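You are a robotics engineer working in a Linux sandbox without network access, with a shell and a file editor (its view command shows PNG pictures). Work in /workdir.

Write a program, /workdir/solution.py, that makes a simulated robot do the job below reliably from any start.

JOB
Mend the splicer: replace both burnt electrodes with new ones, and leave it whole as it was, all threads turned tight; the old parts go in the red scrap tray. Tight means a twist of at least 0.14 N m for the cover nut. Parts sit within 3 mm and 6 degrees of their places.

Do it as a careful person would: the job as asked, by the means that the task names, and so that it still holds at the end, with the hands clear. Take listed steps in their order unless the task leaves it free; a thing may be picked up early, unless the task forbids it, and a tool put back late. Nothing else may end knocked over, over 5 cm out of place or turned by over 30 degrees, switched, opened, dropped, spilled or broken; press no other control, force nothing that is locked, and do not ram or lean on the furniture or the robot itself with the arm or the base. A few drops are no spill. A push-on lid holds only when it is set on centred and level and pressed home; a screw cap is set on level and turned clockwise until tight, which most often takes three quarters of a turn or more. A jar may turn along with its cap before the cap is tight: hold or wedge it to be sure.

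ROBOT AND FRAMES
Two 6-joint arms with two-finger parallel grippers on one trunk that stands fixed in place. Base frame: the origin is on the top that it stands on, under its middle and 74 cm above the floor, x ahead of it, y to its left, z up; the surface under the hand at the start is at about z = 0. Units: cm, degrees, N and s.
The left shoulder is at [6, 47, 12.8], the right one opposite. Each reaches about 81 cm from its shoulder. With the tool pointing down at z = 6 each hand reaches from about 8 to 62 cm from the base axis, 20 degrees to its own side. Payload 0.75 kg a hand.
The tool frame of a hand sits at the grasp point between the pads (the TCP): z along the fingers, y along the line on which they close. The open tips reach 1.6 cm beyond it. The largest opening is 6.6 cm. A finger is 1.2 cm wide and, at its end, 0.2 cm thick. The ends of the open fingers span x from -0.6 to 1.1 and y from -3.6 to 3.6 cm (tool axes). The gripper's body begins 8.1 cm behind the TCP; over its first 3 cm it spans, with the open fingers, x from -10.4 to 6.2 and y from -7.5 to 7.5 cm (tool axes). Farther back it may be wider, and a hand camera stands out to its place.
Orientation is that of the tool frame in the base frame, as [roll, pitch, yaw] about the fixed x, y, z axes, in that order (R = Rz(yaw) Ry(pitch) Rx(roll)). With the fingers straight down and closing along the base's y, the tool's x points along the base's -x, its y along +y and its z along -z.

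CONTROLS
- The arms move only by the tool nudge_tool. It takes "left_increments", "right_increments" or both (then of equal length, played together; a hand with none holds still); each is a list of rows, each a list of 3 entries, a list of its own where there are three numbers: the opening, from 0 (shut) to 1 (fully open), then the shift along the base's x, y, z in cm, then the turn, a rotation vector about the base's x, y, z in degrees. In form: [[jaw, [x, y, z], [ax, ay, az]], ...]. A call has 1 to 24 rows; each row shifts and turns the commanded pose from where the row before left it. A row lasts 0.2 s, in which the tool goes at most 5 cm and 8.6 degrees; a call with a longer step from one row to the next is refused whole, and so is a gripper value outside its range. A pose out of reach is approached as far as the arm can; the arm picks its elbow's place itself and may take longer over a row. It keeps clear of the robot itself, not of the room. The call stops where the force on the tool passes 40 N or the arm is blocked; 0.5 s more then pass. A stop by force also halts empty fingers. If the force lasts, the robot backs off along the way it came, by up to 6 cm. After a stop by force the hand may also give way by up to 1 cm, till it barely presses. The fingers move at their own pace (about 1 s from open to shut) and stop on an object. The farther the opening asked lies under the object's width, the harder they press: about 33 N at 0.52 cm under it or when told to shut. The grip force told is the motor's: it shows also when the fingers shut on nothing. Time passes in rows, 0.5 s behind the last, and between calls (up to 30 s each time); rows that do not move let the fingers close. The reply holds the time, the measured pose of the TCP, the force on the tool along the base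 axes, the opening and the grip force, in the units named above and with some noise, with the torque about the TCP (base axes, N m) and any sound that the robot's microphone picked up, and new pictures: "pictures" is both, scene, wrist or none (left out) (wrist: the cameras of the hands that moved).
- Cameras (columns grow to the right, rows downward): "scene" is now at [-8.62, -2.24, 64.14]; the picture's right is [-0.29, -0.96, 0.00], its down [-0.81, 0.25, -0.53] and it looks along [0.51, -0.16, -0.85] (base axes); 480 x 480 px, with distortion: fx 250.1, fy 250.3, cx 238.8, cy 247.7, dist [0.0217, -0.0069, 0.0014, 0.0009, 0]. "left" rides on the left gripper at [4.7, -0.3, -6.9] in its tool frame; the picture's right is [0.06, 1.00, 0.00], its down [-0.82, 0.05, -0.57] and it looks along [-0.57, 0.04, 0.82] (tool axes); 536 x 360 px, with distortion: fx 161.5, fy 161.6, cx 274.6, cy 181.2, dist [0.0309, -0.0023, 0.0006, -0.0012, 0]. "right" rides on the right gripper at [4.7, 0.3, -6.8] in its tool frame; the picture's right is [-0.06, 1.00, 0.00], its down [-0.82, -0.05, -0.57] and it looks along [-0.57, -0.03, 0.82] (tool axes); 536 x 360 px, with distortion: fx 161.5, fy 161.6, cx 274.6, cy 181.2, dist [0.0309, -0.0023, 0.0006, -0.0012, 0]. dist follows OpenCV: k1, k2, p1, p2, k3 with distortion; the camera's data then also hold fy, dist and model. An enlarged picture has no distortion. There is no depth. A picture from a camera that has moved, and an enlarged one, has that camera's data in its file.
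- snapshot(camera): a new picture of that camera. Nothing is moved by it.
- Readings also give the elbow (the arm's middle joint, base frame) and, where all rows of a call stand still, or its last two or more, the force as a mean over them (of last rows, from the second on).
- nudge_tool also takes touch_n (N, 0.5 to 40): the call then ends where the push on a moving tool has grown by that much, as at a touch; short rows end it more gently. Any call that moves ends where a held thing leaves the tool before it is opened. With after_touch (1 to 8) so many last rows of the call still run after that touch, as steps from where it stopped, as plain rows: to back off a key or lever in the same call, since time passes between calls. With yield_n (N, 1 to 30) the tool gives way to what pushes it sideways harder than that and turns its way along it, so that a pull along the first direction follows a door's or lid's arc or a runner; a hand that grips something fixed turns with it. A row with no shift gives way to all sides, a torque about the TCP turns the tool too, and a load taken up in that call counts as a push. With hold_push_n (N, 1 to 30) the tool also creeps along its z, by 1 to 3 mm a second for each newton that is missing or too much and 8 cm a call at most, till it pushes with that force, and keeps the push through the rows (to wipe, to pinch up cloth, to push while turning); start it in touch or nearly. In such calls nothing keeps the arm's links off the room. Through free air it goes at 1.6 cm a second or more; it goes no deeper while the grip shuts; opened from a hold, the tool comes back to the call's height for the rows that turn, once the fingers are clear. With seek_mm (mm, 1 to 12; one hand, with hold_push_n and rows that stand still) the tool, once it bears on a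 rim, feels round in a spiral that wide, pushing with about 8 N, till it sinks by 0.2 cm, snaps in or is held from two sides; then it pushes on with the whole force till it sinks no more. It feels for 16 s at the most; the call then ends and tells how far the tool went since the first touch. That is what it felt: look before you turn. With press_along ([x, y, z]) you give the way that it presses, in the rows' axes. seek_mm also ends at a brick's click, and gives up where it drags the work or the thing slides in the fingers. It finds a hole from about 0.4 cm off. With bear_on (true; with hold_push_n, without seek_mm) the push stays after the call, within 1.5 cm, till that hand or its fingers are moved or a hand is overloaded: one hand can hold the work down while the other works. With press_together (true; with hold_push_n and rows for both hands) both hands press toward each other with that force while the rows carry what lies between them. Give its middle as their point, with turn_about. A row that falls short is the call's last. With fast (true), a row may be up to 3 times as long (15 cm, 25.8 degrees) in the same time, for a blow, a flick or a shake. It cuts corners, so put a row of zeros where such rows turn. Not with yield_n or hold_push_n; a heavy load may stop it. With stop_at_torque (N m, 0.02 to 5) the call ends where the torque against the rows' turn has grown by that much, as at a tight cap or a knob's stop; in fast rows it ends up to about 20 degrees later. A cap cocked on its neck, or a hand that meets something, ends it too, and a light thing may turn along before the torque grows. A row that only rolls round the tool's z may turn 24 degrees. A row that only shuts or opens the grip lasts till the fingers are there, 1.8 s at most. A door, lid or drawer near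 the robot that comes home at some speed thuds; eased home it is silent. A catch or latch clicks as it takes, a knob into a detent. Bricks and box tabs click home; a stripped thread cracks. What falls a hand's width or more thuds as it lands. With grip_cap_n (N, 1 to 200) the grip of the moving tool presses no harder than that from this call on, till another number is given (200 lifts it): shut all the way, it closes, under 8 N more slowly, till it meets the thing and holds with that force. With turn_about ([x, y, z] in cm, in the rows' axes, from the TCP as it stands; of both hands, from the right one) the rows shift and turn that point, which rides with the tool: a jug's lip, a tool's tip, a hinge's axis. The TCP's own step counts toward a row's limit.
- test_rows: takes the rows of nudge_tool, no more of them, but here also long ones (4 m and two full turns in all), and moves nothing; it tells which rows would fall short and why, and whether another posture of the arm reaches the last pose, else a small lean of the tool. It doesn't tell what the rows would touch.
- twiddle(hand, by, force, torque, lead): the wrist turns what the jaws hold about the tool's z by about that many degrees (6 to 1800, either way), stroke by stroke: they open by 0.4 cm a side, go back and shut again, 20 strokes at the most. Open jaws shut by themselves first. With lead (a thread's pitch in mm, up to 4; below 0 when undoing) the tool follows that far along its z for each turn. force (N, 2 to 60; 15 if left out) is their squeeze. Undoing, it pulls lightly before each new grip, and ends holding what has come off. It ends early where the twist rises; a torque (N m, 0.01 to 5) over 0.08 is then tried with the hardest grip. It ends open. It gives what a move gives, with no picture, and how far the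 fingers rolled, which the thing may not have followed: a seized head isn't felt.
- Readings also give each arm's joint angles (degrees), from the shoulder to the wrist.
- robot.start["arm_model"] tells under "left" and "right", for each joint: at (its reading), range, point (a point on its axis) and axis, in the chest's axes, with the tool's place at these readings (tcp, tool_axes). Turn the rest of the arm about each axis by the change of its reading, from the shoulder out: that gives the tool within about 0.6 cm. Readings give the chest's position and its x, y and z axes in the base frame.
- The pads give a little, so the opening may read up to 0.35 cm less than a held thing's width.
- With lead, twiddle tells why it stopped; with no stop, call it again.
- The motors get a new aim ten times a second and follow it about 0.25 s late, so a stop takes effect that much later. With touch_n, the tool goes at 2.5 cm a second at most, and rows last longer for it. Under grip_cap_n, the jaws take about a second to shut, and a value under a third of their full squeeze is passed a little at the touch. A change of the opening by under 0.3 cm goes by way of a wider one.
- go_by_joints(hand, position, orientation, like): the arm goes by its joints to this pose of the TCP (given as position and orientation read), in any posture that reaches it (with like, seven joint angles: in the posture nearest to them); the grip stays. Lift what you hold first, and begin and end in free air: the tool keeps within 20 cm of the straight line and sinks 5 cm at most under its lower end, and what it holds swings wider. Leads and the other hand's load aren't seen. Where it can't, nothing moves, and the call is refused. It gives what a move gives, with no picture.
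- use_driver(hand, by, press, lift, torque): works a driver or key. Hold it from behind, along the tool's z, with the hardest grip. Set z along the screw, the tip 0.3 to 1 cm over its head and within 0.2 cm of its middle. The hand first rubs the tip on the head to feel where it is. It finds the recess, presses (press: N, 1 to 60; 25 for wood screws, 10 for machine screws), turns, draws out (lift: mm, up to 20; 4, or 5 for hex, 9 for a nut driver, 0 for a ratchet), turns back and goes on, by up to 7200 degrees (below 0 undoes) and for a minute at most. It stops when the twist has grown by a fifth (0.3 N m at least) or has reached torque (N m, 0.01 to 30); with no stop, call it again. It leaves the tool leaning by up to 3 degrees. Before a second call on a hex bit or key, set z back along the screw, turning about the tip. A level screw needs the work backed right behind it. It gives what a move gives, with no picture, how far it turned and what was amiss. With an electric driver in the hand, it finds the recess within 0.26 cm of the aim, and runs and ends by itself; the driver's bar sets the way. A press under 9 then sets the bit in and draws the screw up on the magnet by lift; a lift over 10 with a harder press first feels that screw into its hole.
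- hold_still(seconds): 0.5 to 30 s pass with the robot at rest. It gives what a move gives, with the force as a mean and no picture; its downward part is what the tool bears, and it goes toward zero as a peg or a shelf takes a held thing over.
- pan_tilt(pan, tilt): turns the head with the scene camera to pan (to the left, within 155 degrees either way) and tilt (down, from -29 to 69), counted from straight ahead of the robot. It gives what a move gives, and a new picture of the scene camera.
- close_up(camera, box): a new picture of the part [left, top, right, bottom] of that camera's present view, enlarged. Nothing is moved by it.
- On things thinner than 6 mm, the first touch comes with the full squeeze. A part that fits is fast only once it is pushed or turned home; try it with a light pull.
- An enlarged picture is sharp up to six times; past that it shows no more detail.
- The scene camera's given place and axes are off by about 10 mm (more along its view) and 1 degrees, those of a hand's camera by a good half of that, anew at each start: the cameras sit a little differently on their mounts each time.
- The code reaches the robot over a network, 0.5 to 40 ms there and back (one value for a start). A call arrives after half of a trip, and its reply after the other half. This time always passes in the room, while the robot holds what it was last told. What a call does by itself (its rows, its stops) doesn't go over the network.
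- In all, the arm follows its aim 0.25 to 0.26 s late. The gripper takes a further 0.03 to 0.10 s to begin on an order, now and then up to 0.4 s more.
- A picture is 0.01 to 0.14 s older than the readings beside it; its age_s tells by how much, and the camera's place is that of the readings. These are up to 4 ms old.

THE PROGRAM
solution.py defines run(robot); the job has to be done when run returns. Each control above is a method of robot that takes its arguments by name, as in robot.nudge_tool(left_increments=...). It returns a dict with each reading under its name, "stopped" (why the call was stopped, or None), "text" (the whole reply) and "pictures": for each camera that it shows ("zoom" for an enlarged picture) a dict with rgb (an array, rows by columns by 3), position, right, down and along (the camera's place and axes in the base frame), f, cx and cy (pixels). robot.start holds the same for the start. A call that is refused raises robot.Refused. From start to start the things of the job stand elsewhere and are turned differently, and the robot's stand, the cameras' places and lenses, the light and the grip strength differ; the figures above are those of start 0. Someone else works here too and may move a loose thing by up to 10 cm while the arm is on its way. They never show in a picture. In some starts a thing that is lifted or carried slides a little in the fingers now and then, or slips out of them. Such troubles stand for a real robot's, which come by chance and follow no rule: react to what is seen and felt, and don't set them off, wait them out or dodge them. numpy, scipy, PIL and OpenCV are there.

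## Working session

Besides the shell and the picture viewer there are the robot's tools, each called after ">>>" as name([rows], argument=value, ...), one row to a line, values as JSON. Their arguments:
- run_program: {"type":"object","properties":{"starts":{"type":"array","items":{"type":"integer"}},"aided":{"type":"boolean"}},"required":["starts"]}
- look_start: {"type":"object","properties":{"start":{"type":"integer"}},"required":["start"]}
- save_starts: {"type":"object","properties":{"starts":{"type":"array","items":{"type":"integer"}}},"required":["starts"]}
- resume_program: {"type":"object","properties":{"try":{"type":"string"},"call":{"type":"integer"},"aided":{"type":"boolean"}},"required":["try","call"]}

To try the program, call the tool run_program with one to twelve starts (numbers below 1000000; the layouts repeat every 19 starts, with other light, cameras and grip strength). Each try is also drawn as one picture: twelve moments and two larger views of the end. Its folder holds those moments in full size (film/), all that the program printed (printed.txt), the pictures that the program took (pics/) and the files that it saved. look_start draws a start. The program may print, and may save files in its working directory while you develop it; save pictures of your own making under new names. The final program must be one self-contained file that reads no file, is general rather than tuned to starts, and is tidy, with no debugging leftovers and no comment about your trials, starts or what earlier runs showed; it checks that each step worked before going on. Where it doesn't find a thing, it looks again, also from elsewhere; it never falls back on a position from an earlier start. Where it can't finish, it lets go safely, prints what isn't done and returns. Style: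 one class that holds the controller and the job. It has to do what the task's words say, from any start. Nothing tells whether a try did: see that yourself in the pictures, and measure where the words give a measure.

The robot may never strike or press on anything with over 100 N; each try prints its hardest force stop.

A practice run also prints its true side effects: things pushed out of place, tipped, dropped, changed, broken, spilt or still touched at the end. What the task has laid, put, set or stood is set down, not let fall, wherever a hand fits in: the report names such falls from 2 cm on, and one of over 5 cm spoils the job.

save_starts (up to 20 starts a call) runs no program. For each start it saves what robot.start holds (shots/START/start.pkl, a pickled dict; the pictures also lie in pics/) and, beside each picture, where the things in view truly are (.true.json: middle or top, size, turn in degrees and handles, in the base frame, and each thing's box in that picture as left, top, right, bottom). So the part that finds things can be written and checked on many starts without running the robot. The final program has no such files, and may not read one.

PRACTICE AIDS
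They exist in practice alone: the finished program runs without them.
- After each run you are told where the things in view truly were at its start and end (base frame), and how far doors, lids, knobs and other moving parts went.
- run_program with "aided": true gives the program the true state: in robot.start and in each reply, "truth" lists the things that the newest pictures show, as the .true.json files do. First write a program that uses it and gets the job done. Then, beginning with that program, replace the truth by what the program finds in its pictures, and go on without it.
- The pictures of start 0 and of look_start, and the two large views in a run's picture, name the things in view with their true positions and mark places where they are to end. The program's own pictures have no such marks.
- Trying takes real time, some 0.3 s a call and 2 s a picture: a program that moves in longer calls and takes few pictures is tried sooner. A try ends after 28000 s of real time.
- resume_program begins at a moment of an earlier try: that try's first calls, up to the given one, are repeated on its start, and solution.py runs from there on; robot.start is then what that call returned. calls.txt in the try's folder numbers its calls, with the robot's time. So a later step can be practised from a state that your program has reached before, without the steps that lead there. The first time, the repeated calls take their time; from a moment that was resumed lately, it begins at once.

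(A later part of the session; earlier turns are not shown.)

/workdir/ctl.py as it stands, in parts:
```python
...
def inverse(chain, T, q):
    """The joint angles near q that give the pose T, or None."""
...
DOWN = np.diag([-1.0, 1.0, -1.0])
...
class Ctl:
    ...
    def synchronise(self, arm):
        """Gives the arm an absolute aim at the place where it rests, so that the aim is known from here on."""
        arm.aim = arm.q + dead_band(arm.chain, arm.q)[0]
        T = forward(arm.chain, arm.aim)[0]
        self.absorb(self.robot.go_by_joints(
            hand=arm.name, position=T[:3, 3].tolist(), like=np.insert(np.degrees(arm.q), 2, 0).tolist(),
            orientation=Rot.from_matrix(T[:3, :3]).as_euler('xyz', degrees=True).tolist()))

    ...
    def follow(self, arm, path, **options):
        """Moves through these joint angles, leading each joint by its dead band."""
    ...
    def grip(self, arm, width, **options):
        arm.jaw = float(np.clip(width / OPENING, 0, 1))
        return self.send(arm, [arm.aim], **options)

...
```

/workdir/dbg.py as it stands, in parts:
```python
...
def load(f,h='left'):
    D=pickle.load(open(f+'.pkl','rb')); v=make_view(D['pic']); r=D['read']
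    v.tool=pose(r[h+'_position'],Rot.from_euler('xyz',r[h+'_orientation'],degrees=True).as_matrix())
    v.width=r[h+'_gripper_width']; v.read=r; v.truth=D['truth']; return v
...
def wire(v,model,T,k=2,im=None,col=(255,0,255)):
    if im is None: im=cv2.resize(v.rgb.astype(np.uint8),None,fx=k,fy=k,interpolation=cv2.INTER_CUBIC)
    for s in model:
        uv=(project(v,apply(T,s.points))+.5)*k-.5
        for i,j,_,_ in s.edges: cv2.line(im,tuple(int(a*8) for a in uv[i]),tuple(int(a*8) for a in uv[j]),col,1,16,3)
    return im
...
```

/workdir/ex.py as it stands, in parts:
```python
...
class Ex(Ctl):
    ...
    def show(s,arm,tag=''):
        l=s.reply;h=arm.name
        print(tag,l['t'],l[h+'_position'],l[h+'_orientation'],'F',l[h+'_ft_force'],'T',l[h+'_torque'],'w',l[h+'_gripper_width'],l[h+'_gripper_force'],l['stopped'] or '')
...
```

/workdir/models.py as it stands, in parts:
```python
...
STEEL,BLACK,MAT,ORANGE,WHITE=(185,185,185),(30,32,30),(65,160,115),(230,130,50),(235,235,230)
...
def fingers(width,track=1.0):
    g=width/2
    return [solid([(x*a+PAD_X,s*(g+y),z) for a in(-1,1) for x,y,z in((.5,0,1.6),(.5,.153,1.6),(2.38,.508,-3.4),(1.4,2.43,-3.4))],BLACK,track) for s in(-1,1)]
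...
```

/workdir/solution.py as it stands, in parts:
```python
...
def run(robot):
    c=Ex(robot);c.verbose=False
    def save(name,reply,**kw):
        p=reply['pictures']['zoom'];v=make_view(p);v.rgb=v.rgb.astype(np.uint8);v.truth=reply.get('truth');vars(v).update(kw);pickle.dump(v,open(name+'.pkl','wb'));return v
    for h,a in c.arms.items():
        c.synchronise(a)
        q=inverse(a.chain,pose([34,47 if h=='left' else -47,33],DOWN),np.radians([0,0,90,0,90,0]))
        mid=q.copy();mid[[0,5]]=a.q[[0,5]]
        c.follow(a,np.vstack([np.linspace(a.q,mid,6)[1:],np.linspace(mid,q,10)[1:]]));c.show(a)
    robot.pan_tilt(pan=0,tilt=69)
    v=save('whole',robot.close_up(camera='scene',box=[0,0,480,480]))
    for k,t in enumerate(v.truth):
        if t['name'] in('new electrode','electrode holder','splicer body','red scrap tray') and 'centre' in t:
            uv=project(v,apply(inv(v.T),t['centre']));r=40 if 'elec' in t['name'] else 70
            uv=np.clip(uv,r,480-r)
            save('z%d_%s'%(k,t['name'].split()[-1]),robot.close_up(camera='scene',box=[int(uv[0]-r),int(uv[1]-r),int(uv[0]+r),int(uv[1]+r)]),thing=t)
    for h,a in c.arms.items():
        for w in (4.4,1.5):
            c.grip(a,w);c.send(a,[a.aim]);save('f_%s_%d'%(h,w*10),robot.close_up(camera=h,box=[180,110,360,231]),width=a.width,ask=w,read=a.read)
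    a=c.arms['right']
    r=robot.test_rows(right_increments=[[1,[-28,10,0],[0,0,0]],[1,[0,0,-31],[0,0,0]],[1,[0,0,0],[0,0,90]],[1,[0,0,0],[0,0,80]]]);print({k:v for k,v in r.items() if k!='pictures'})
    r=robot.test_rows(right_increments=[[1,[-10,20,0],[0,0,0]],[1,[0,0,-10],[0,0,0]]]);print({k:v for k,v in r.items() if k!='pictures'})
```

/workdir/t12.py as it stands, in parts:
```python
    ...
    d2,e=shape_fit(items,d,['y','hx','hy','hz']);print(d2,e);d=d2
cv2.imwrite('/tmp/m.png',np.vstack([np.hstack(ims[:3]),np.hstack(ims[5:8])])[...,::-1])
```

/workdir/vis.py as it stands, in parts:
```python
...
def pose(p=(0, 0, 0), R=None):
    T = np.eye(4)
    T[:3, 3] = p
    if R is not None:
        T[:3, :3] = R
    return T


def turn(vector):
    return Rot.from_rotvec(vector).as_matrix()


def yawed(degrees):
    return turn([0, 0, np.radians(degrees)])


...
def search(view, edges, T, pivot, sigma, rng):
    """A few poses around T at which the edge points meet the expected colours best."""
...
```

```bash
cd /workdir && python3 - <<'EOF'
s=open('solution.py').read()
s=s.replace(";c.show(a)\n","\n")
s=s[:s.index("    a=c.arms['right']")]
s+='''    if abs(robot.start['left_position'][0]-28.18)>.5 or abs(robot.start['left_position'][1]-6.1)>.5: return
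    a=c.arms['right'];out=[];c.grip(a,2.3)
    def test(p,roll):
        b=np.degrees(np.arctan2(p[1]+47,p[0]-6));r=np.hypot(p[0]-6,p[1]+47)
        rows=[];last=np.array([34,-47,33.])
        for k in range(1,5):
            t=np.radians(b*k/4);n=np.array([6+28*np.cos(t),-47+28*np.sin(t),33]);rows.append([.35,(n-last).tolist(),[0,0,(b+roll)/4]]);last=n
        for n in (np.array([p[0],p[1],22]),np.array(p)):
            rows.append([.35,(n-last).tolist(),[0,0,0]]);last=n
        out.append((p,b,r,roll,robot.test_rows(right_increments=rows)['text']))
    for b in(45,90,135):
        for r in(10,12,14,16,19):
            for roll in range(-150,181,30):
                test([6+r*np.cos(np.radians(b)),-47+r*np.sin(np.radians(b)),2.5],min(roll,170))
    for p in([2.2,-11,2.5],[-3.7,-9.8,2.5],[6.1,-7.6,2.5],[2.2,-9.3,2.5],[9,0,2.5],[6,7,2.5],[11,-3,14],[8,0,14]):
        for roll in range(-150,181,30): test(p,min(roll,170))
    pickle.dump(out,open('self.pkl','wb'))
    for k,roll in enumerate((0,90,-90)):
        q=inverse(a.chain,pose([34,-35,33],yawed(roll)@DOWN),a.q+np.radians([0,0,0,0,0,roll]));c.follow(a,np.linspace(a.q,q,6)[1:])
        robot.pan_tilt(pan=-38,tilt=25);save('hand%d'%k,robot.close_up(camera='scene',box=[140,140,340,340]),tool=a.T)
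'''
open('solution.py','w').write(s)
EOF
```

```text
(no output)
```

>>> run_program(starts=[31,32,33,34,35,36,37], aided=true)

```text
start 31: the program ran to its end; ended at 17 s after 22 calls; force stops 0; side effects: none; picture: runs/026_start31/film.png
truly, at the start (base frame, cm): splicer body middle [41.1, -13.4, 6.3], turned 101.0 degrees; new electrode middle [40.5, 10.7, 0.6], turned -1.0 degrees; new electrode middle [48.2, 9.7, 0.6], turned 50.0 degrees; wind hood middle [41.0, -13.5, 12.9], turned 101.0 degrees; red scrap tray top [35.5, 22.0, 0.4], turned 90.0 degrees; leaflet middle [17.4, -14.3, 13.3], turned 86.0 degrees; red scrap tray middle [35.5, 22.0, 1.3], turned 90.0 degrees; electrode holder middle [49.0, 18.5, 0.5], turned 90.0 degrees
truly, at the end (base frame, cm): splicer body middle [41.1, -13.4, 6.3], turned 101.0 degrees; new electrode middle [40.5, 10.7, 0.6], turned -1.0 degrees; new electrode middle [48.2, 9.7, 0.6], turned 50.0 degrees; wind hood middle [41.0, -13.5, 12.9], turned 101.0 degrees; red scrap tray top [35.5, 22.0, 0.4], turned 90.0 degrees; red scrap tray middle [35.5, 22.0, 1.3], turned 90.0 degrees; leaflet middle [17.4, -14.3, 13.3], turned 86.0 degrees

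start 32: the program ran to its end; ended at 17 s after 21 calls; force stops 0; side effects: none; picture: runs/026_start32/film.png
truly, at the start (base frame, cm): splicer body middle [20.6, 5.6, 6.3], turned -81.0 degrees; new electrode middle [8.6, -8.2, 0.6], turned -4.0 degrees; new electrode middle [25.9, -25.8, 0.6], turned -52.0 degrees; wind hood middle [20.7, 5.6, 12.9], turned -81.0 degrees; red scrap tray top [18.9, -13.2, 0.4], turned -160.0 degrees; leaflet middle [48.6, -12.7, 13.3], turned -87.0 degrees; red scrap tray middle [18.9, -13.2, 1.3], turned -160.0 degrees; electrode holder middle [6.0, -23.5, 0.5], turned -90.0 degrees
truly, at the end (base frame, cm): splicer body middle [20.6, 5.6, 6.3], turned -81.0 degrees; new electrode middle [8.6, -8.2, 0.6], turned -4.0 degrees; new electrode middle [25.9, -25.8, 0.6], turned -52.0 degrees; wind hood middle [20.7, 5.6, 12.9], turned -81.0 degrees; red scrap tray top [18.9, -13.2, 0.4], turned -160.0 degrees; leaflet middle [48.6, -12.7, 13.3], turned -87.0 degrees

start 33: the program ran to its end; ended at 17 s after 22 calls; force stops 0; side effects: none; picture: runs/026_start33/film.png
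truly, at the start (base frame, cm): splicer body middle [17.5, -4.0, 6.3], turned -106.0 degrees; new electrode middle [11.1, -30.6, 0.6], turned -115.0 degrees; new electrode middle [2.6, -14.0, 0.6], turned 47.0 degrees; wind hood middle [17.6, -4.0, 12.9], turned -106.0 degrees; red scrap tray top [19.5, -27.0, 0.4], turned -90.0 degrees; red scrap tray middle [19.5, -27.0, 1.3], turned -90.0 degrees; leaflet middle [44.2, -3.7, 13.3], turned -108.0 degrees
truly, at the end (base frame, cm): splicer body middle [17.5, -4.0, 6.3], turned -106.0 degrees; new electrode middle [11.1, -30.6, 0.6], turned -115.0 degrees; new electrode middle [2.6, -14.0, 0.6], turned 47.0 degrees; wind hood middle [17.6, -4.0, 12.9], turned -106.0 degrees; red scrap tray top [19.5, -27.0, 0.4], turned -90.0 degrees; red scrap tray middle [19.5, -27.0, 1.3], turned -90.0 degrees

start 34: the program ran to its end; ended at 18 s after 23 calls; force stops 0; side effects: none; picture: runs/026_start34/film.png
truly, at the start (base frame, cm): splicer body middle [21.1, -2.4, 6.3], turned 144.0 degrees; new electrode middle [30.3, 33.8, 0.6], turned -155.0 degrees; new electrode middle [31.6, 24.7, 0.6], turned -6.0 degrees; wind hood middle [21.1, -2.4, 12.9], turned 144.0 degrees; red scrap tray top [10.5, 27.0, 0.4], turned 90.0 degrees; electrode holder middle [24.0, 23.5, 0.5], turned 90.0 degrees; red scrap tray middle [10.5, 27.0, 1.3], turned 90.0 degrees
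truly, at the end (base frame, cm): splicer body middle [21.1, -2.4, 6.3], turned 144.0 degrees; new electrode middle [30.3, 33.8, 0.6], turned -155.0 degrees; new electrode middle [31.6, 24.7, 0.6], turned -6.0 degrees; wind hood middle [21.1, -2.4, 12.9], turned 144.0 degrees; red scrap tray top [10.5, 27.0, 0.4], turned 90.0 degrees; electrode holder middle [24.0, 23.5, 0.5], turned 90.0 degrees; red scrap tray middle [10.5, 27.0, 1.3], turned 90.0 degrees

start 35: the program ran to its end; ended at 18 s after 21 calls; force stops 0; side effects: none; picture: runs/026_start35/film.png
truly, at the start (base frame, cm): splicer body middle [19.1, -13.3, 6.3], turned 60.0 degrees; new electrode middle [2.2, 9.3, 0.6], turned 27.0 degrees; new electrode middle [13.5, 3.0, 0.6], turned 81.0 degrees; wind hood middle [19.0, -13.2, 12.9], turned 60.0 degrees; red scrap tray top [5.5, 22.0, 0.4], turned 90.0 degrees
truly, at the end (base frame, cm): splicer body middle [19.1, -13.3, 6.3], turned 60.0 degrees; new electrode middle [2.2, 9.3, 0.6], turned 27.0 degrees; new electrode middle [13.5, 3.0, 0.6], turned 81.0 degrees; wind hood middle [19.0, -13.2, 12.9], turned 60.0 degrees; red scrap tray top [5.5, 22.0, 0.4], turned 90.0 degrees

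start 36: the program ran to its end; ended at 18 s after 21 calls; force stops 0; side effects: none; picture: runs/026_start36/film.png
truly, at the start (base frame, cm): splicer body middle [16.8, -2.6, 6.3], turned 106.0 degrees; new electrode middle [17.2, 29.9, 0.6], turned 63.0 degrees; new electrode middle [12.1, 27.4, 0.6], turned 163.0 degrees; wind hood middle [16.7, -2.6, 12.9], turned 106.0 degrees; red scrap tray top [6.6, 16.1, 0.4], turned -115.0 degrees; electrode holder middle [19.0, 18.5, 0.5], turned 90.0 degrees; red scrap tray middle [6.6, 16.1, 1.3], turned -115.0 degrees
truly, at the end (base frame, cm): splicer body middle [16.8, -2.6, 6.3], turned 106.0 degrees; new electrode middle [17.2, 29.9, 0.6], turned 63.0 degrees; new electrode middle [12.1, 27.4, 0.6], turned 163.0 degrees; wind hood middle [16.7, -2.6, 12.9], turned 106.0 degrees; red scrap tray top [6.6, 16.1, 0.4], turned -115.0 degrees

start 37: the program ran to its end; ended at 17 s after 22 calls; force stops 0; side effects: none; picture: runs/026_start37/film.png
truly, at the start (base frame, cm): splicer body middle [15.8, -7.4, 6.3], turned -65.0 degrees; new electrode middle [3.3, -33.1, 0.6], turned 0.0 degrees; new electrode middle [6.7, 7.3, 0.6], turned 63.0 degrees; wind hood middle [15.9, -7.4, 12.9], turned -65.0 degrees; red scrap tray top [19.5, -27.0, 0.4], turned -90.0 degrees; red scrap tray middle [19.5, -27.0, 1.3], turned -90.0 degrees; leaflet middle [48.6, -8.6, 13.3], turned -82.0 degrees; electrode holder middle [6.0, -23.5, 0.5], turned -90.0 degrees
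truly, at the end (base frame, cm): splicer body middle [15.8, -7.4, 6.3], turned -65.0 degrees; new electrode middle [3.3, -33.1, 0.6], turned 0.0 degrees; new electrode middle [6.7, 7.3, 0.6], turned 63.0 degrees; wind hood middle [15.9, -7.4, 12.9], turned -65.0 degrees; red scrap tray top [19.5, -27.0, 0.4], turned -90.0 degrees; red scrap tray middle [19.5, -27.0, 1.3], turned -90.0 degrees
```

```bash
cd /workdir && python3 - <<'EOF'
from dbg import *
import re,glob
out=pickle.load(open(glob.glob('runs/026*/self.pkl')[0],'rb'))
for k in range(0,len(out),12):
    p,b,r,_,_=out[k]
    def f(t):
        m=re.search(r'row (\d+): (.*?); short by ([\d.]+) cm',t); return ' .  ' if 'every' in t else '%s%s%-2.0f'%(m.group(1),m.group(2).split()[-1][0],float(m.group(3))) if m else t
    print('%-22s b%4.0f r%3.0f'%(np.round(p,1),b,r),' '.join(f(o[4]) for o in out[k:k+12]))
print({re.sub(r'[\d.]+','',o[4]) for o in out})
from ctl import *
ims=[]
for k in range(3):
    v=pickle.load(open(glob.glob('runs/026*/hand%d.pkl'%k)[0],'rb'));v.rgb=np.clip(v.rgb*1.8,0,255)
    ims.append(wire(v,[box((-10.4,6.2),(-7.5,7.5),(-11.1,-8.1),BLACK)]+fingers(2.3),inv(v.T)@v.tool,1))
cv2.imwrite('/tmp/m.png',np.hstack(ims)[...,::-1])
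EOF
```

```text
Traceback (most recent call last):
  File "<stdin>", line 3, in <module>
IndexError: list index out of range
```

View /tmp/m.png

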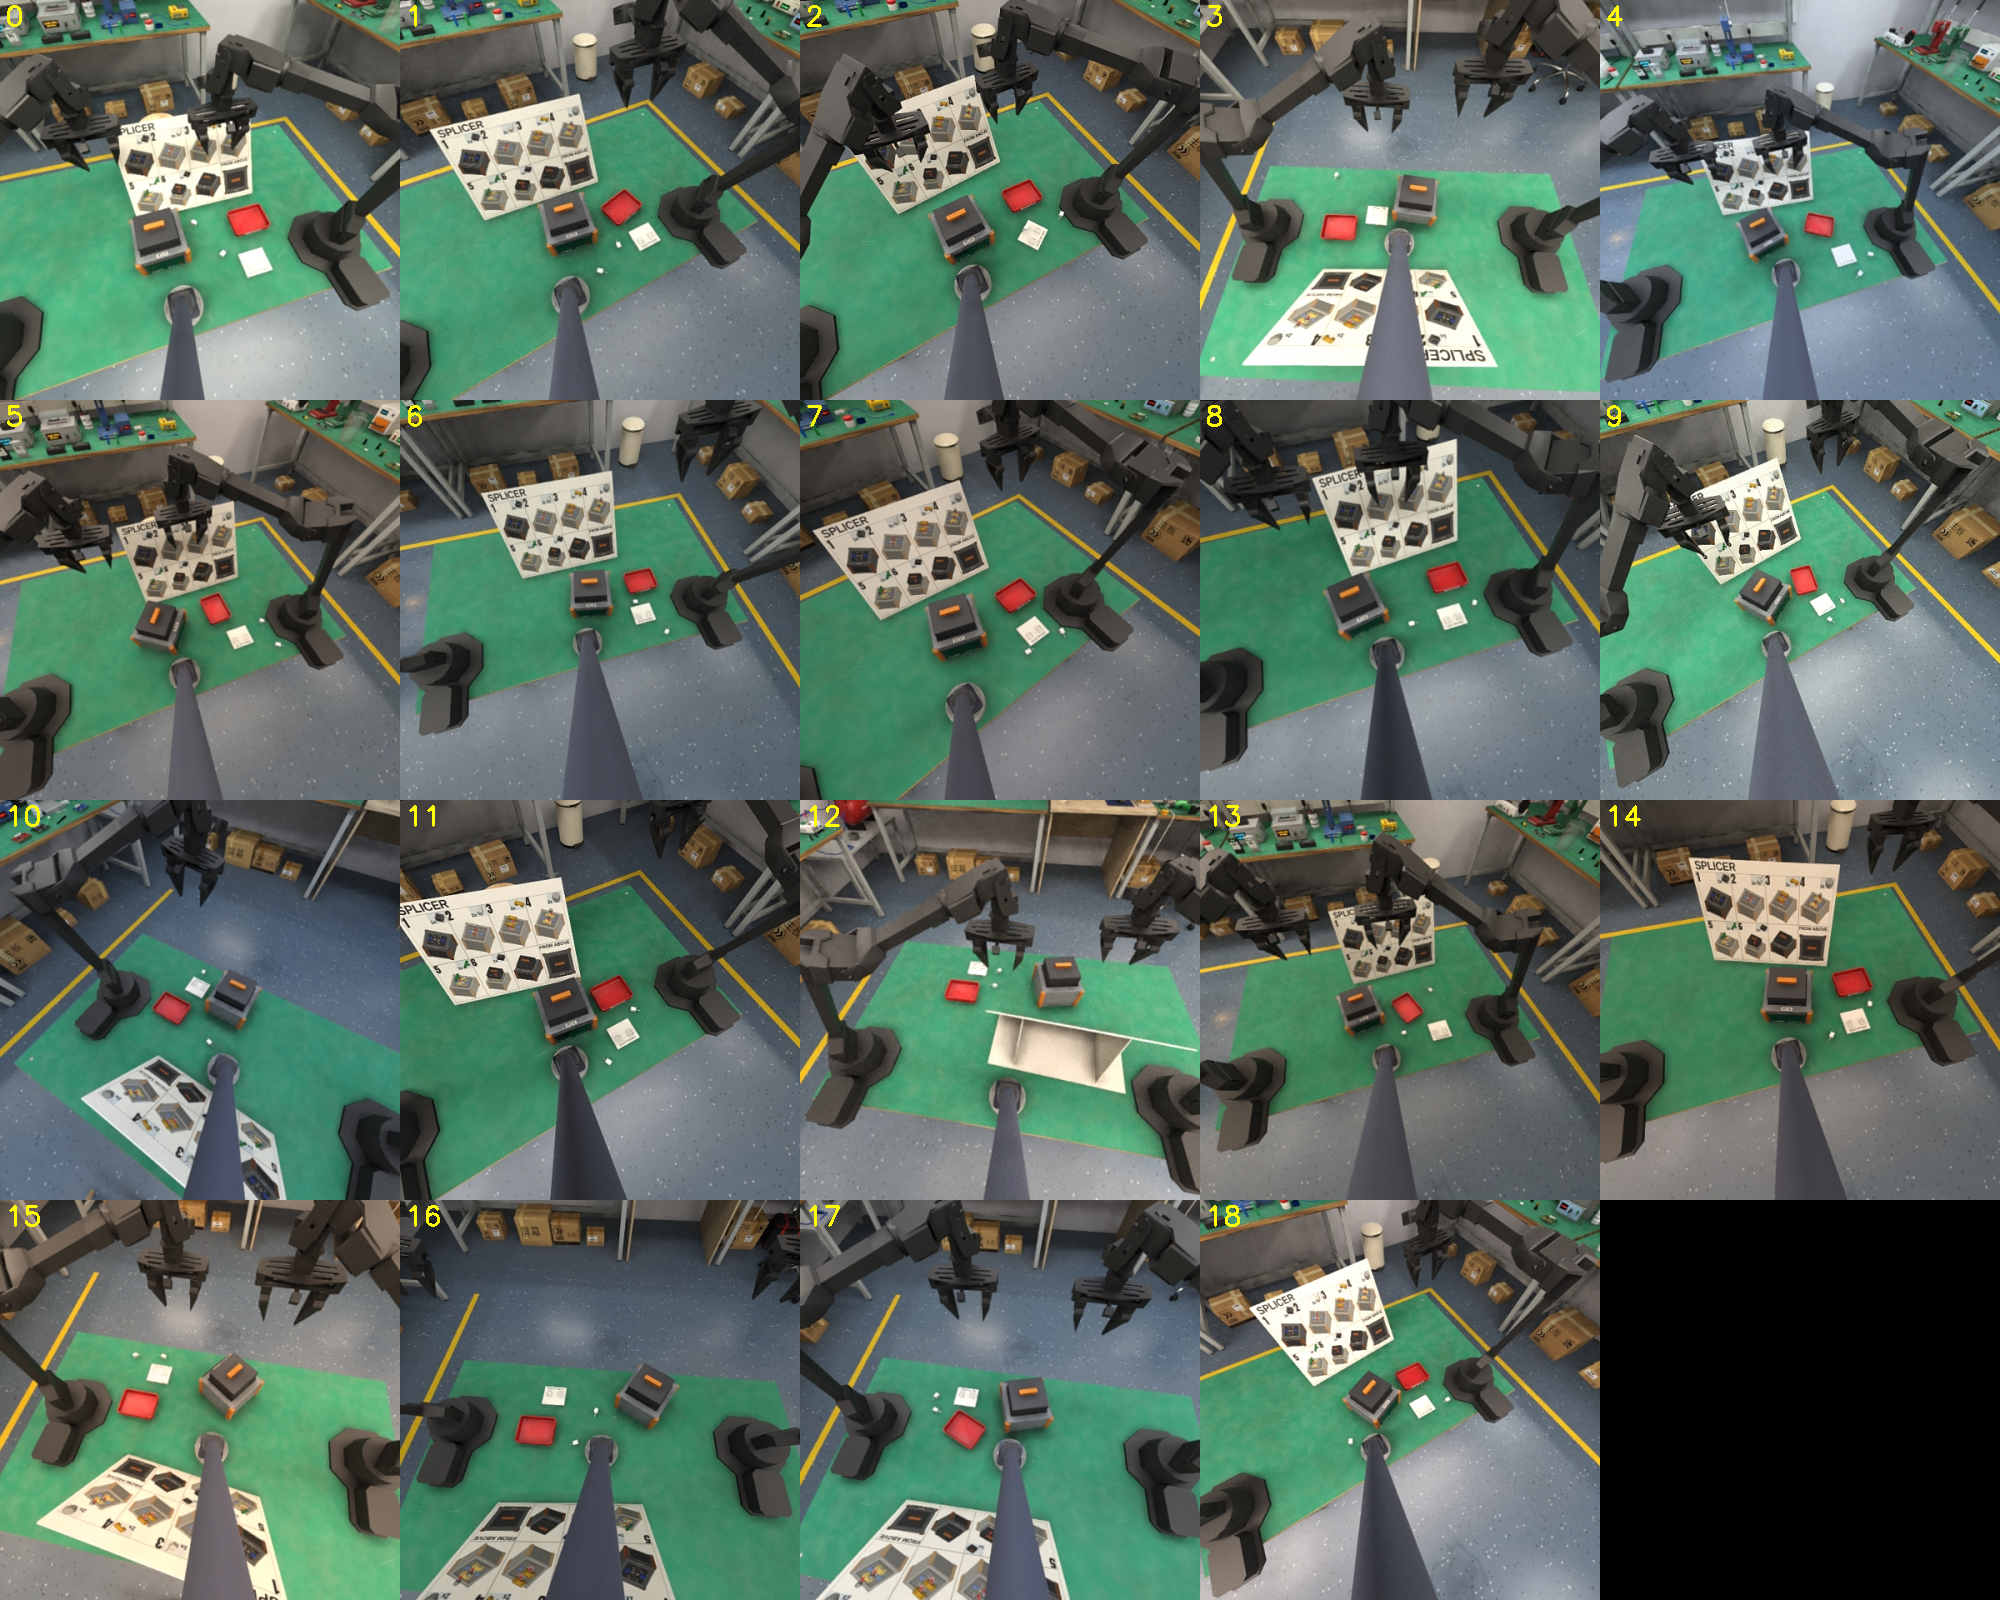

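```bash
cd /workdir && grep -v "robot.start\['left_position'\]" solution.py > s.tmp && mv s.tmp solution.py && cat > t13.py <<'EOF'
from dbg import *
import re,glob
d=glob.glob('runs/*/self.pkl')[-1][:-8]
out=pickle.load(open(d+'self.pkl','rb'))
for k in range(0,len(out),12):
    p,b,r,_,_=out[k]
    def f(t):
        m=re.search(r'row (\d+): (.*?); short by ([\d.]+) cm',t); return ' .  ' if 'every' in t else '%s%s%-2.0f'%(m.group(1),m.group(2).split()[-1][0],float(m.group(3))) if m else t
    print('%-22s b%4.0f r%3.0f'%(np.round(p,1),b,r),' '.join(f(o[4]) for o in out[k:k+12]))
print({re.sub(r'[\d.,]+','',o[4]) for o in out})
from ctl import *
ims=[]
for k in range(3):
    v=pickle.load(open(d+'hand%d.pkl'%k,'rb'));v.rgb=np.clip(v.rgb*1.8,0,255)
    ims.append(wire(v,[box((-10.4,6.2),(-7.5,7.5),(-11.1,-8.1),BLACK)]+fingers(2.3),inv(v.T)@v.tool,1))
cv2.imwrite('/tmp/h.png',np.hstack(ims)[...,::-1])
EOF
```

```text
(no output)
```

>>> run_program(starts=[12], aided=true)

```text
start 12: the program crashed; ended at 29 s after 305 calls; force stops 0; side effects: none; picture: runs/027_start12/film.png
truly, at the start (base frame, cm): splicer body middle [41.1, -13.4, 6.3], turned 101.0 degrees; new electrode middle [40.5, 10.7, 0.6], turned -1.0 degrees; new electrode middle [48.2, 9.7, 0.6], turned 50.0 degrees; wind hood middle [41.0, -13.5, 12.9], turned 101.0 degrees; red scrap tray top [35.5, 22.0, 0.4], turned 90.0 degrees; leaflet middle [17.4, -14.3, 13.3], turned 86.0 degrees; red scrap tray middle [35.5, 22.0, 1.3], turned 90.0 degrees; electrode holder middle [49.0, 18.5, 0.5], turned 90.0 degrees
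truly, at the end (base frame, cm): splicer body middle [41.1, -13.4, 6.3], turned 101.0 degrees; new electrode middle [40.5, 10.7, 0.6], turned -1.0 degrees; new electrode middle [48.2, 9.7, 0.6], turned 50.0 degrees; wind hood middle [41.0, -13.5, 12.9], turned 101.0 degrees; red scrap tray top [35.5, 22.0, 0.4], turned 90.0 degrees; leaflet middle [17.4, -14.3, 13.3], turned 86.0 degrees; red scrap tray middle [35.5, 22.0, 1.3], turned 90.0 degrees
Traceback (most recent call last):
  File "solution.py", line 39, in run
    q=inverse(a.chain,pose([34,-35,33],yawed(roll)@DOWN),a.q+np.radians([0,0,0,0,0,roll]));c.follow(a,np.linspace(a.q,q,6)[1:])
                                                                                                      ~~~~~~~~~~~^^^^^^^^^
TypeError: unsupported operand type(s) for -: 'NoneType' and 'float'
```

```bash
cd /workdir && python3 t13.py
```

```text
[ 13.1 -39.9   2.5]    b  45 r 10 6b7  6b7  6b7  6b7  6b7  6b7  6b7  6b7  6b7  6b7  6b7  6b7 
[ 14.5 -38.5   2.5]    b  45 r 12 6b7  6b7  6b7  6b7  6b7  6b7  6b7  6b7  6b7  6b7  6b7  6b7 
[ 15.9 -37.1   2.5]    b  45 r 14 6b4  6b5  6b5  6b6  6b5  6b1  6b4  6b6  6b5  6b5  6b4  6b1 
[ 17.3 -35.7   2.5]    b  45 r 16  .   6b1   .   6b2  6b1   .    .   6b1   .   6b1   .    .  
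[ 19.4 -33.6   2.5]    b  45 r 19  .    .    .    .    .    .    .    .    .    .    .    .  
[  6.  -37.    2.5]    b  90 r 10 6b8  6b8  6b8  6b8  6b8  6b8  6b8  6b8  6b8  6b8  6b8  6b7 
[  6.  -35.    2.5]    b  90 r 12 6b8  6b8  6b8  6b8  6b8  6b8  6b8  6b8  6b8  6b7  6b6  6b4 
[  6.  -33.    2.5]    b  90 r 14 6b4  6b4  6b4  6b4  6b2  6b1  6b4  6b5  6b4  6b4  6b1   .  
[  6.  -31.    2.5]    b  90 r 16  .    .    .    .    .    .    .    .    .    .    .    .  
[  6.  -28.    2.5]    b  90 r 19  .    .    .    .    .    .    .    .    .    .    .    .  
[ -1.1 -39.9   2.5]    b 135 r 10 6b8  6b8  6b8  6b8  6b8  6b8  6b8  6b8  6b8  6b8  6b8  6b8 
[ -2.5 -38.5   2.5]    b 135 r 12 6b7  6b8  6b8  6b8  6b8  6b8  6b8  6b8  6b8  6b8  6b8  6b7 
[ -3.9 -37.1   2.5]    b 135 r 14 6b4  6b4  6b4  6b4  6b4  6b3  6b5  6b4  6b4  6b4  6b4  6b2 
[ -5.3 -35.7   2.5]    b 135 r 16  .    .    .    .    .    .    .    .    .    .    .    .  
[ -7.4 -33.6   2.5]    b 135 r 19  .    .    .    .    .    .    .    .    .    .    .    .  
[  2.2 -11.    2.5]    b  96 r 36  .    .    .    .    .   6b4  6b10  .    .    .    .    .  
[-3.7 -9.8  2.5]       b 105 r 38  .    .    .    .   6b14 5b3  5b2   .    .    .    .    .  
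[ 6.1 -7.6  2.5]       b  90 r 39  .    .    .    .    .    .   6b5  6b9   .    .    .    .  
[ 2.2 -9.3  2.5]       b  96 r 38  .    .    .    .    .   6b6  6b16  .    .    .    .    .  
[9.  0.  2.5]          b  86 r 47  .    .    .    .    .   6b1   .    .   6b7   .    .   6b2 
[6.  7.  2.5]          b  90 r 54 5s2  5s2  5s2  5s1  5s1  5s1  5s1  5s2  5s2  5s2  5s2  5s2 
[11 -3 14]             b  84 r 44  .    .    .    .    .    .    .    .    .    .    .    .  
[ 8  0 14]             b  88 r 47  .    .    .    .    .    .    .    .    .    .    .    .  
{'right hand would fall short: row   (row : the arm is stretched; short by  cm and  degrees; no clear posture reaches the last pose from here; it does with the tool turned by [-  ] degrees about the base axes)', "right hand would fall short: row  (row : the arm would meet the robot's body; short by  cm and  degrees; no clear posture reaches the last pose from here)", 'right hand would fall short: row   (row : joint  at its end ( is at the shoulder); short by  cm and  degrees; no clear posture reaches the last pose from here; it does with the tool turned by [  ] degrees about the base axes)', 'every row is in reach', "right hand would fall short: row  (row : the arm would meet the robot's body; short by  cm and  degrees; no clear posture reaches the last pose from here; it does with the tool turned by [- - ] degrees about the base axes)", "right hand would fall short: row  (row : the arm would meet the robot's body; short by  cm and  degrees; no clear posture reaches the last pose from here; it does with the tool turned by [-  -] degrees about the base axes)", "right hand would fall short: row  (row : the arm would meet the robot's body; short by  cm and  degrees; no clear posture reaches the last pose from here; it does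 with the tool turned by [- - -] degrees about the base axes)", 'right hand would fall short: row  (row : joint  at its end ( is at the shoulder); short by  cm and  degrees; another posture of the arm reaches the last pose)', "right hand would fall short: row   (row : the arm would meet the robot's body; short by  cm and  degrees; another posture of the arm reaches the last pose)", "right hand would fall short: row  (row : the arm would meet the robot's body; short by  cm and  degrees; no clear posture reaches the last pose from here; it does with the tool turned by [  ] degrees about the base axes)", 'right hand would fall short: row   (row : the arm is stretched; short by  cm and  degrees; no clear posture reaches the last pose from here; it does with the tool turned by [  ] degrees about the base axes)', "right hand would fall short: row   (row : the arm would meet the robot's body; short by  cm and  degrees; no clear posture reaches the last pose from here; it does with the tool turned by [ - ] degrees about the base axes)", "right hand would fall short: row  (row : the arm would meet the robot's body; short by  cm and  degrees; no clear posture reaches the last pose from here; it does with the tool turned by [ - ] degrees about the base axes)", 'right hand would fall short: row  (row : the arm is stretched; short by  cm and  degrees; another posture of the arm reaches the last pose)', "right hand would fall short: row  (row : the arm would meet the robot's body; short by  cm and  degrees; no clear posture reaches the last pose from here; it does with the tool turned by [-  ] degrees about the base axes)"}Traceback (most recent call last):
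  File "/workdir/t13.py", line 14, in <module>
    v=pickle.load(open(d+'hand%d.pkl'%k,'rb'));v.rgb=np.clip(v.rgb*1.8,0,255)
                  ~~~~^^^^^^^^^^^^^^^^^^^^^^^
FileNotFoundError: [Errno 2] No such file or directory: 'runs/027_start12/hand2.pkl'
```

```bash
cd /workdir && python3 - <<'EOF'
from dbg import *
import re,glob
d='runs/027_start12/'
out=pickle.load(open(d+'self.pkl','rb'))
for k in range(0,12*14,12):
    p,b,r,_,_=out[k]
    if r>15: continue
    def f(t):
        m=re.search(r'turned by \[(.*?)\]',t); return m.group(1).replace('.0','').replace(' ','') if m else '-'
    print('b%4.0f r%3.0f'%(b,r),' | '.join(f(o[4]) for o in out[k:k+12]))
print(out[12*6+5][4])
from ctl import *
ims=[]
for k in range(2):
    v=pickle.load(open(d+'hand%d.pkl'%k,'rb'));v.rgb=np.clip(v.rgb*1.8,0,255)
    ims.append(wire(v,[box((-10.4,6.2),(-7.5,7.5),(-11.1,-8.1),BLACK)]+fingers(2.3),inv(v.T)@v.tool,1))
v=pickle.load(open(sorted(glob.glob('runs/025_start24/z*_electrode.pkl'))[0],'rb'));ims.append(v.rgb)
a=np.hstack(ims)
ims=[pickle.load(open(f,'rb')).rgb for f in ['runs/025_start24/whole.pkl']+sorted(glob.glob('runs/025_start21/z*_electrode.pkl'))]
cv2.imwrite('/tmp/h.png',np.vstack([a,np.hstack(ims)])[...,::-1])
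EOF
```

```text
b  45 r 10 - | - | - | - | - | - | - | - | - | - | - | -
b  45 r 12 - | - | - | - | - | - | - | - | - | - | - | -
b  45 r 14 -14,4,0 | -8,29,-1 | -21,21,-1 | -29,8,-1 | -26,15,0 | -15,0,0 | -26,-15,0 | -26,15,0 | -30,0,0 | -29,8,1 | -26,15,0 | -15,3,0
b  90 r 10 - | - | - | - | - | - | - | - | - | - | - | -
b  90 r 12 - | - | - | - | - | - | - | - | - | - | -29,-8,0 | -15,3,0
b  90 r 14 -13,-8,0 | -26,15,-1 | -15,0,0 | -26,-15,-1 | -14,-4,0 | 0,-15,0 | -26,-15,0 | -29,-8,0 | -15,0,0 | -26,-15,1 | -14,-4,0 | -
b 135 r 10 - | - | - | - | - | - | - | - | - | - | - | -
b 135 r 12 - | - | - | - | - | - | - | - | - | - | - | -
b 135 r 14 -13,-8,0 | -29,-8,-1 | -11,-11,0 | -26,-15,0 | -15,-26,0 | -11,-11,0 | -13,-8,0 | -15,-26,0 | -11,-11,0 | -8,-29,1 | -7,-13,0 | -12,-9,0
right hand would fall short: row 6 (row 6: the arm would meet the robot's body; short by 7.5 cm and 0.0 degrees; no clear posture reaches the last pose from here)
```

View /tmp/h.png

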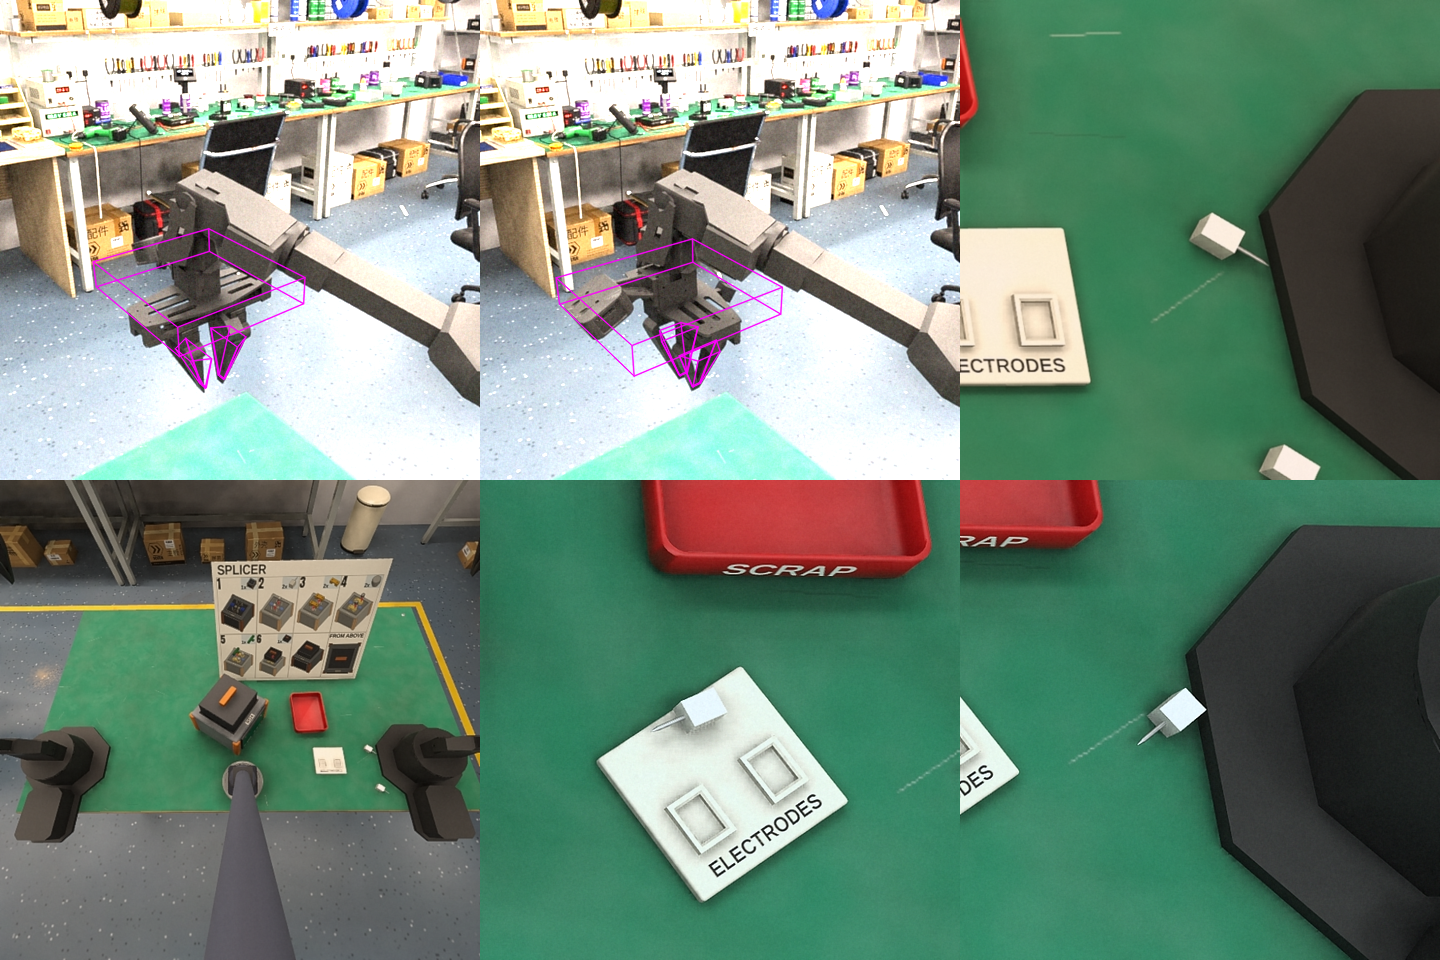

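```bash
cd /workdir && cat > solution.py <<'EOF'
import sys,time,re; sys.path.insert(0,'/workdir')
from ex import *
def run(robot):
    c=Ex(robot);c.verbose=False
    for h,a in c.arms.items():
        c.synchronise(a)
        q=inverse(a.chain,pose([34,47 if h=='left' else -47,33],DOWN),np.radians([0,0,90,0,90,0]))
        mid=q.copy();mid[[0,5]]=a.q[[0,5]]
        c.follow(a,np.vstack([np.linspace(a.q,mid,6)[1:],np.linspace(mid,q,10)[1:]]))
    a=c.arms['right'];c.grip(a,2.3);f=open('probe.txt','w')
    def test(b,r,roll,lean,z=.7):
        rows=[];last=np.array([34,-47,33.])
        for k in range(1,5):
            t=np.radians(b*k/4);n=np.array([6+28*np.cos(t),-47+28*np.sin(t),33-2*k]);rows.append([.35,(n-last).tolist(),[0,0,(b+roll)/4]]);last=n
        u=np.array([np.cos(t),np.sin(t),0]);w=np.cross([0,0,1],u)*lean
        R=turn(np.radians(w))@yawed(b+roll)@DOWN
        p=np.array([6,-47,z])+r*u-R@[PAD_X,0,1.6]
        n=p-10*R[:,2];rows.append([.35,(n-last).tolist(),w.tolist()]);rows.append([.35,(p-n).tolist(),[0,0,0]])
        t=robot.test_rows(right_increments=rows)['text']
        m=re.search(r'row (\d+): (.*?); short by ([\d.]+) cm',t); return '  .   ' if 'every' in t else '%s%s%-4.1f'%(m.group(1),m.group(2).split()[-1][0],float(m.group(3))) if m else t
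    for b in(88,112):
      for r in(11,12,13,14):
        for lean in(0,15,30,45):
            print('b',b,'r',r,'lean %2d'%lean,' '.join(test(b,r,roll,lean) for roll in(-170,-135,-90,-45,0,45,90,135)),file=f)
    f.close()
EOF
```

```text
(no output)
```

>>> run_program(starts=[2], aided=true)

```text
start 2: the program ran to its end; ended at 20 s after 261 calls; force stops 0; side effects: none; picture: runs/028_start2/film.png
truly, at the start (base frame, cm): splicer body middle [15.5, -3.4, 6.3], turned -88.0 degrees; new electrode middle [8.1, -21.6, 1.2], turned 24.0 degrees; new electrode middle [6.9, -35.0, 0.6], turned 37.0 degrees; wind hood middle [15.6, -3.4, 12.9], turned -88.0 degrees; red scrap tray top [19.5, -27.0, 0.4], turned -90.0 degrees; leaflet middle [44.7, -5.6, 13.3], turned -84.0 degrees; red scrap tray middle [19.5, -27.0, 1.3], turned -90.0 degrees; electrode holder middle [5.5, -23.2, 0.5], turned -57.0 degrees
truly, at the end (base frame, cm): splicer body middle [15.5, -3.4, 6.3], turned -88.0 degrees; new electrode middle [8.1, -21.6, 1.2], turned 24.0 degrees; new electrode middle [6.9, -35.0, 0.6], turned 37.0 degrees; wind hood middle [15.6, -3.4, 12.9], turned -88.0 degrees; red scrap tray top [19.5, -27.0, 0.4], turned -90.0 degrees; red scrap tray middle [19.5, -27.0, 1.3], turned -90.0 degrees
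```

```bash
cd /workdir && cat runs/028*/probe.txt
```

```text
b 88 r 11 lean  0 6b7.8  6b7.8  6b7.8  6b7.8  6b7.8  6b7.9  6b7.8  6b7.8 
b 88 r 11 lean 15 6b4.6  6b5.9  6b5.7  6b4.7  6b2.8  6b6.1  6b5.9  6b5.4 
b 88 r 11 lean 30 6b1.3  6b2.5  6b2.5  6b2.0    .    6b2.6  6b2.5  6b2.1 
b 88 r 11 lean 45   .    6b1.5  6b1.2  6b0.6    .    6b1.4  6b1.1  6b0.7 
b 88 r 12 lean  0 6b6.9  6b7.8  6b7.8  6b7.6  6b5.6  6b7.9  6b7.8  6b7.7 
b 88 r 12 lean 15 6b1.8  6b4.0  6b3.5  6b2.1    .    6b3.9  6b3.6  6b3.5 
b 88 r 12 lean 30   .      .      .      .      .      .      .      .   
b 88 r 12 lean 45   .      .      .      .      .      .      .      .   
b 88 r 13 lean  0 6b4.5  6b6.0  6b5.8  6b4.7  6b2.0  6b6.2  6b6.1  6b5.6 
b 88 r 13 lean 15   .    6b2.1  6b0.7  6b0.7    .    6b1.5  6b0.7  6b1.4 
b 88 r 13 lean 30   .      .      .      .      .      .      .      .   
b 88 r 13 lean 45   .      .      .      .      .      .      .      .   
b 88 r 14 lean  0 6b2.0  6b4.2  6b3.6  6b2.3    .    6b4.3  6b3.9  6b3.9 
b 88 r 14 lean 15   .      .      .      .      .      .      .      .   
b 88 r 14 lean 30   .      .      .      .      .      .      .      .   
b 88 r 14 lean 45   .      .      .      .      .      .      .      .   
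b 112 r 11 lean  0 6b7.8  6b7.8  6b7.8  6b7.8  6b7.9  6b7.7  6b7.8  6b7.9 
b 112 r 11 lean 15 6b5.0  6b7.2  6b7.1  6b7.1  6b4.2  6b7.4  6b7.1  6b7.2 
b 112 r 11 lean 30 6b2.4  6b3.5  6b3.5  6b3.5  6b1.5  6b3.6  6b3.6  6b3.5 
b 112 r 11 lean 45 6b0.8  6b2.2  6b2.2  6b2.2    .    6b2.2  6b2.3  6b2.2 
b 112 r 12 lean  0 6b7.8  6b7.8  6b7.8  6b7.8  6b7.6  6b7.7  6b7.8  6b7.9 
b 112 r 12 lean 15 6b2.0  6b5.0  6b4.6  6b4.5    .    6b4.7  6b4.6  6b5.0 
b 112 r 12 lean 30   .    6b1.1  6b1.1  6b1.1    .    6b1.3  6b1.3  6b1.2 
b 112 r 12 lean 45   .      .      .      .      .      .      .      .   
b 112 r 13 lean  0 6b5.0  6b6.9  6b6.9  6b6.9  6b2.4  6b7.0  6b7.0  6b7.1 
b 112 r 13 lean 15   .    6b2.9  6b1.7  6b2.0    .    6b2.1  6b1.8  6b3.0 
b 112 r 13 lean 30   .      .      .      .      .      .      .      .   
b 112 r 13 lean 45   .      .      .      .      .      .      .      .   
b 112 r 14 lean  0 6b2.0  6b5.3  6b4.7  6b4.5    .    6b4.8  6b4.6  6b5.3 
b 112 r 14 lean 15   .    6b0.7    .      .      .    6b0.4    .    6b0.8 
b 112 r 14 lean 30   .      .      .      .      .      .      .      .   
b 112 r 14 lean 45   .      .      .      .      .      .      .      .   
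```

```bash
cd /workdir && grep -l "0.35\|\.35" runs/01*/solution.py | head; grep -h -B2 -A4 "\-\.35" runs/01[0-9]*/solution.py | head -30; python3 - <<'EOF'
from dbg import *
import glob
L=lambda f:pickle.load(open(glob.glob(f)[0],'rb')).rgb
a=np.hstack([L('runs/025_start24/z*_body.pkl'),L('runs/026_start34/z*_body.pkl'),L('runs/025_start22/z*_holder.pkl')])
b=np.hstack([cv2.resize(L(f),(480,322)) for f in('runs/025_start24/f_left_44.pkl','runs/026_start34/f_right_15.pkl','runs/025_start29/f_right_44.pkl')])
cv2.imwrite('/tmp/h.png',np.vstack([a,b])[...,::-1])
EOF
```

```text
runs/015_start0/solution.pyTraceback (most recent call last):
  File "<stdin>", line 4, in <module>
  File "<stdin>", line 3, in <lambda>
IndexError: list index out of range
```

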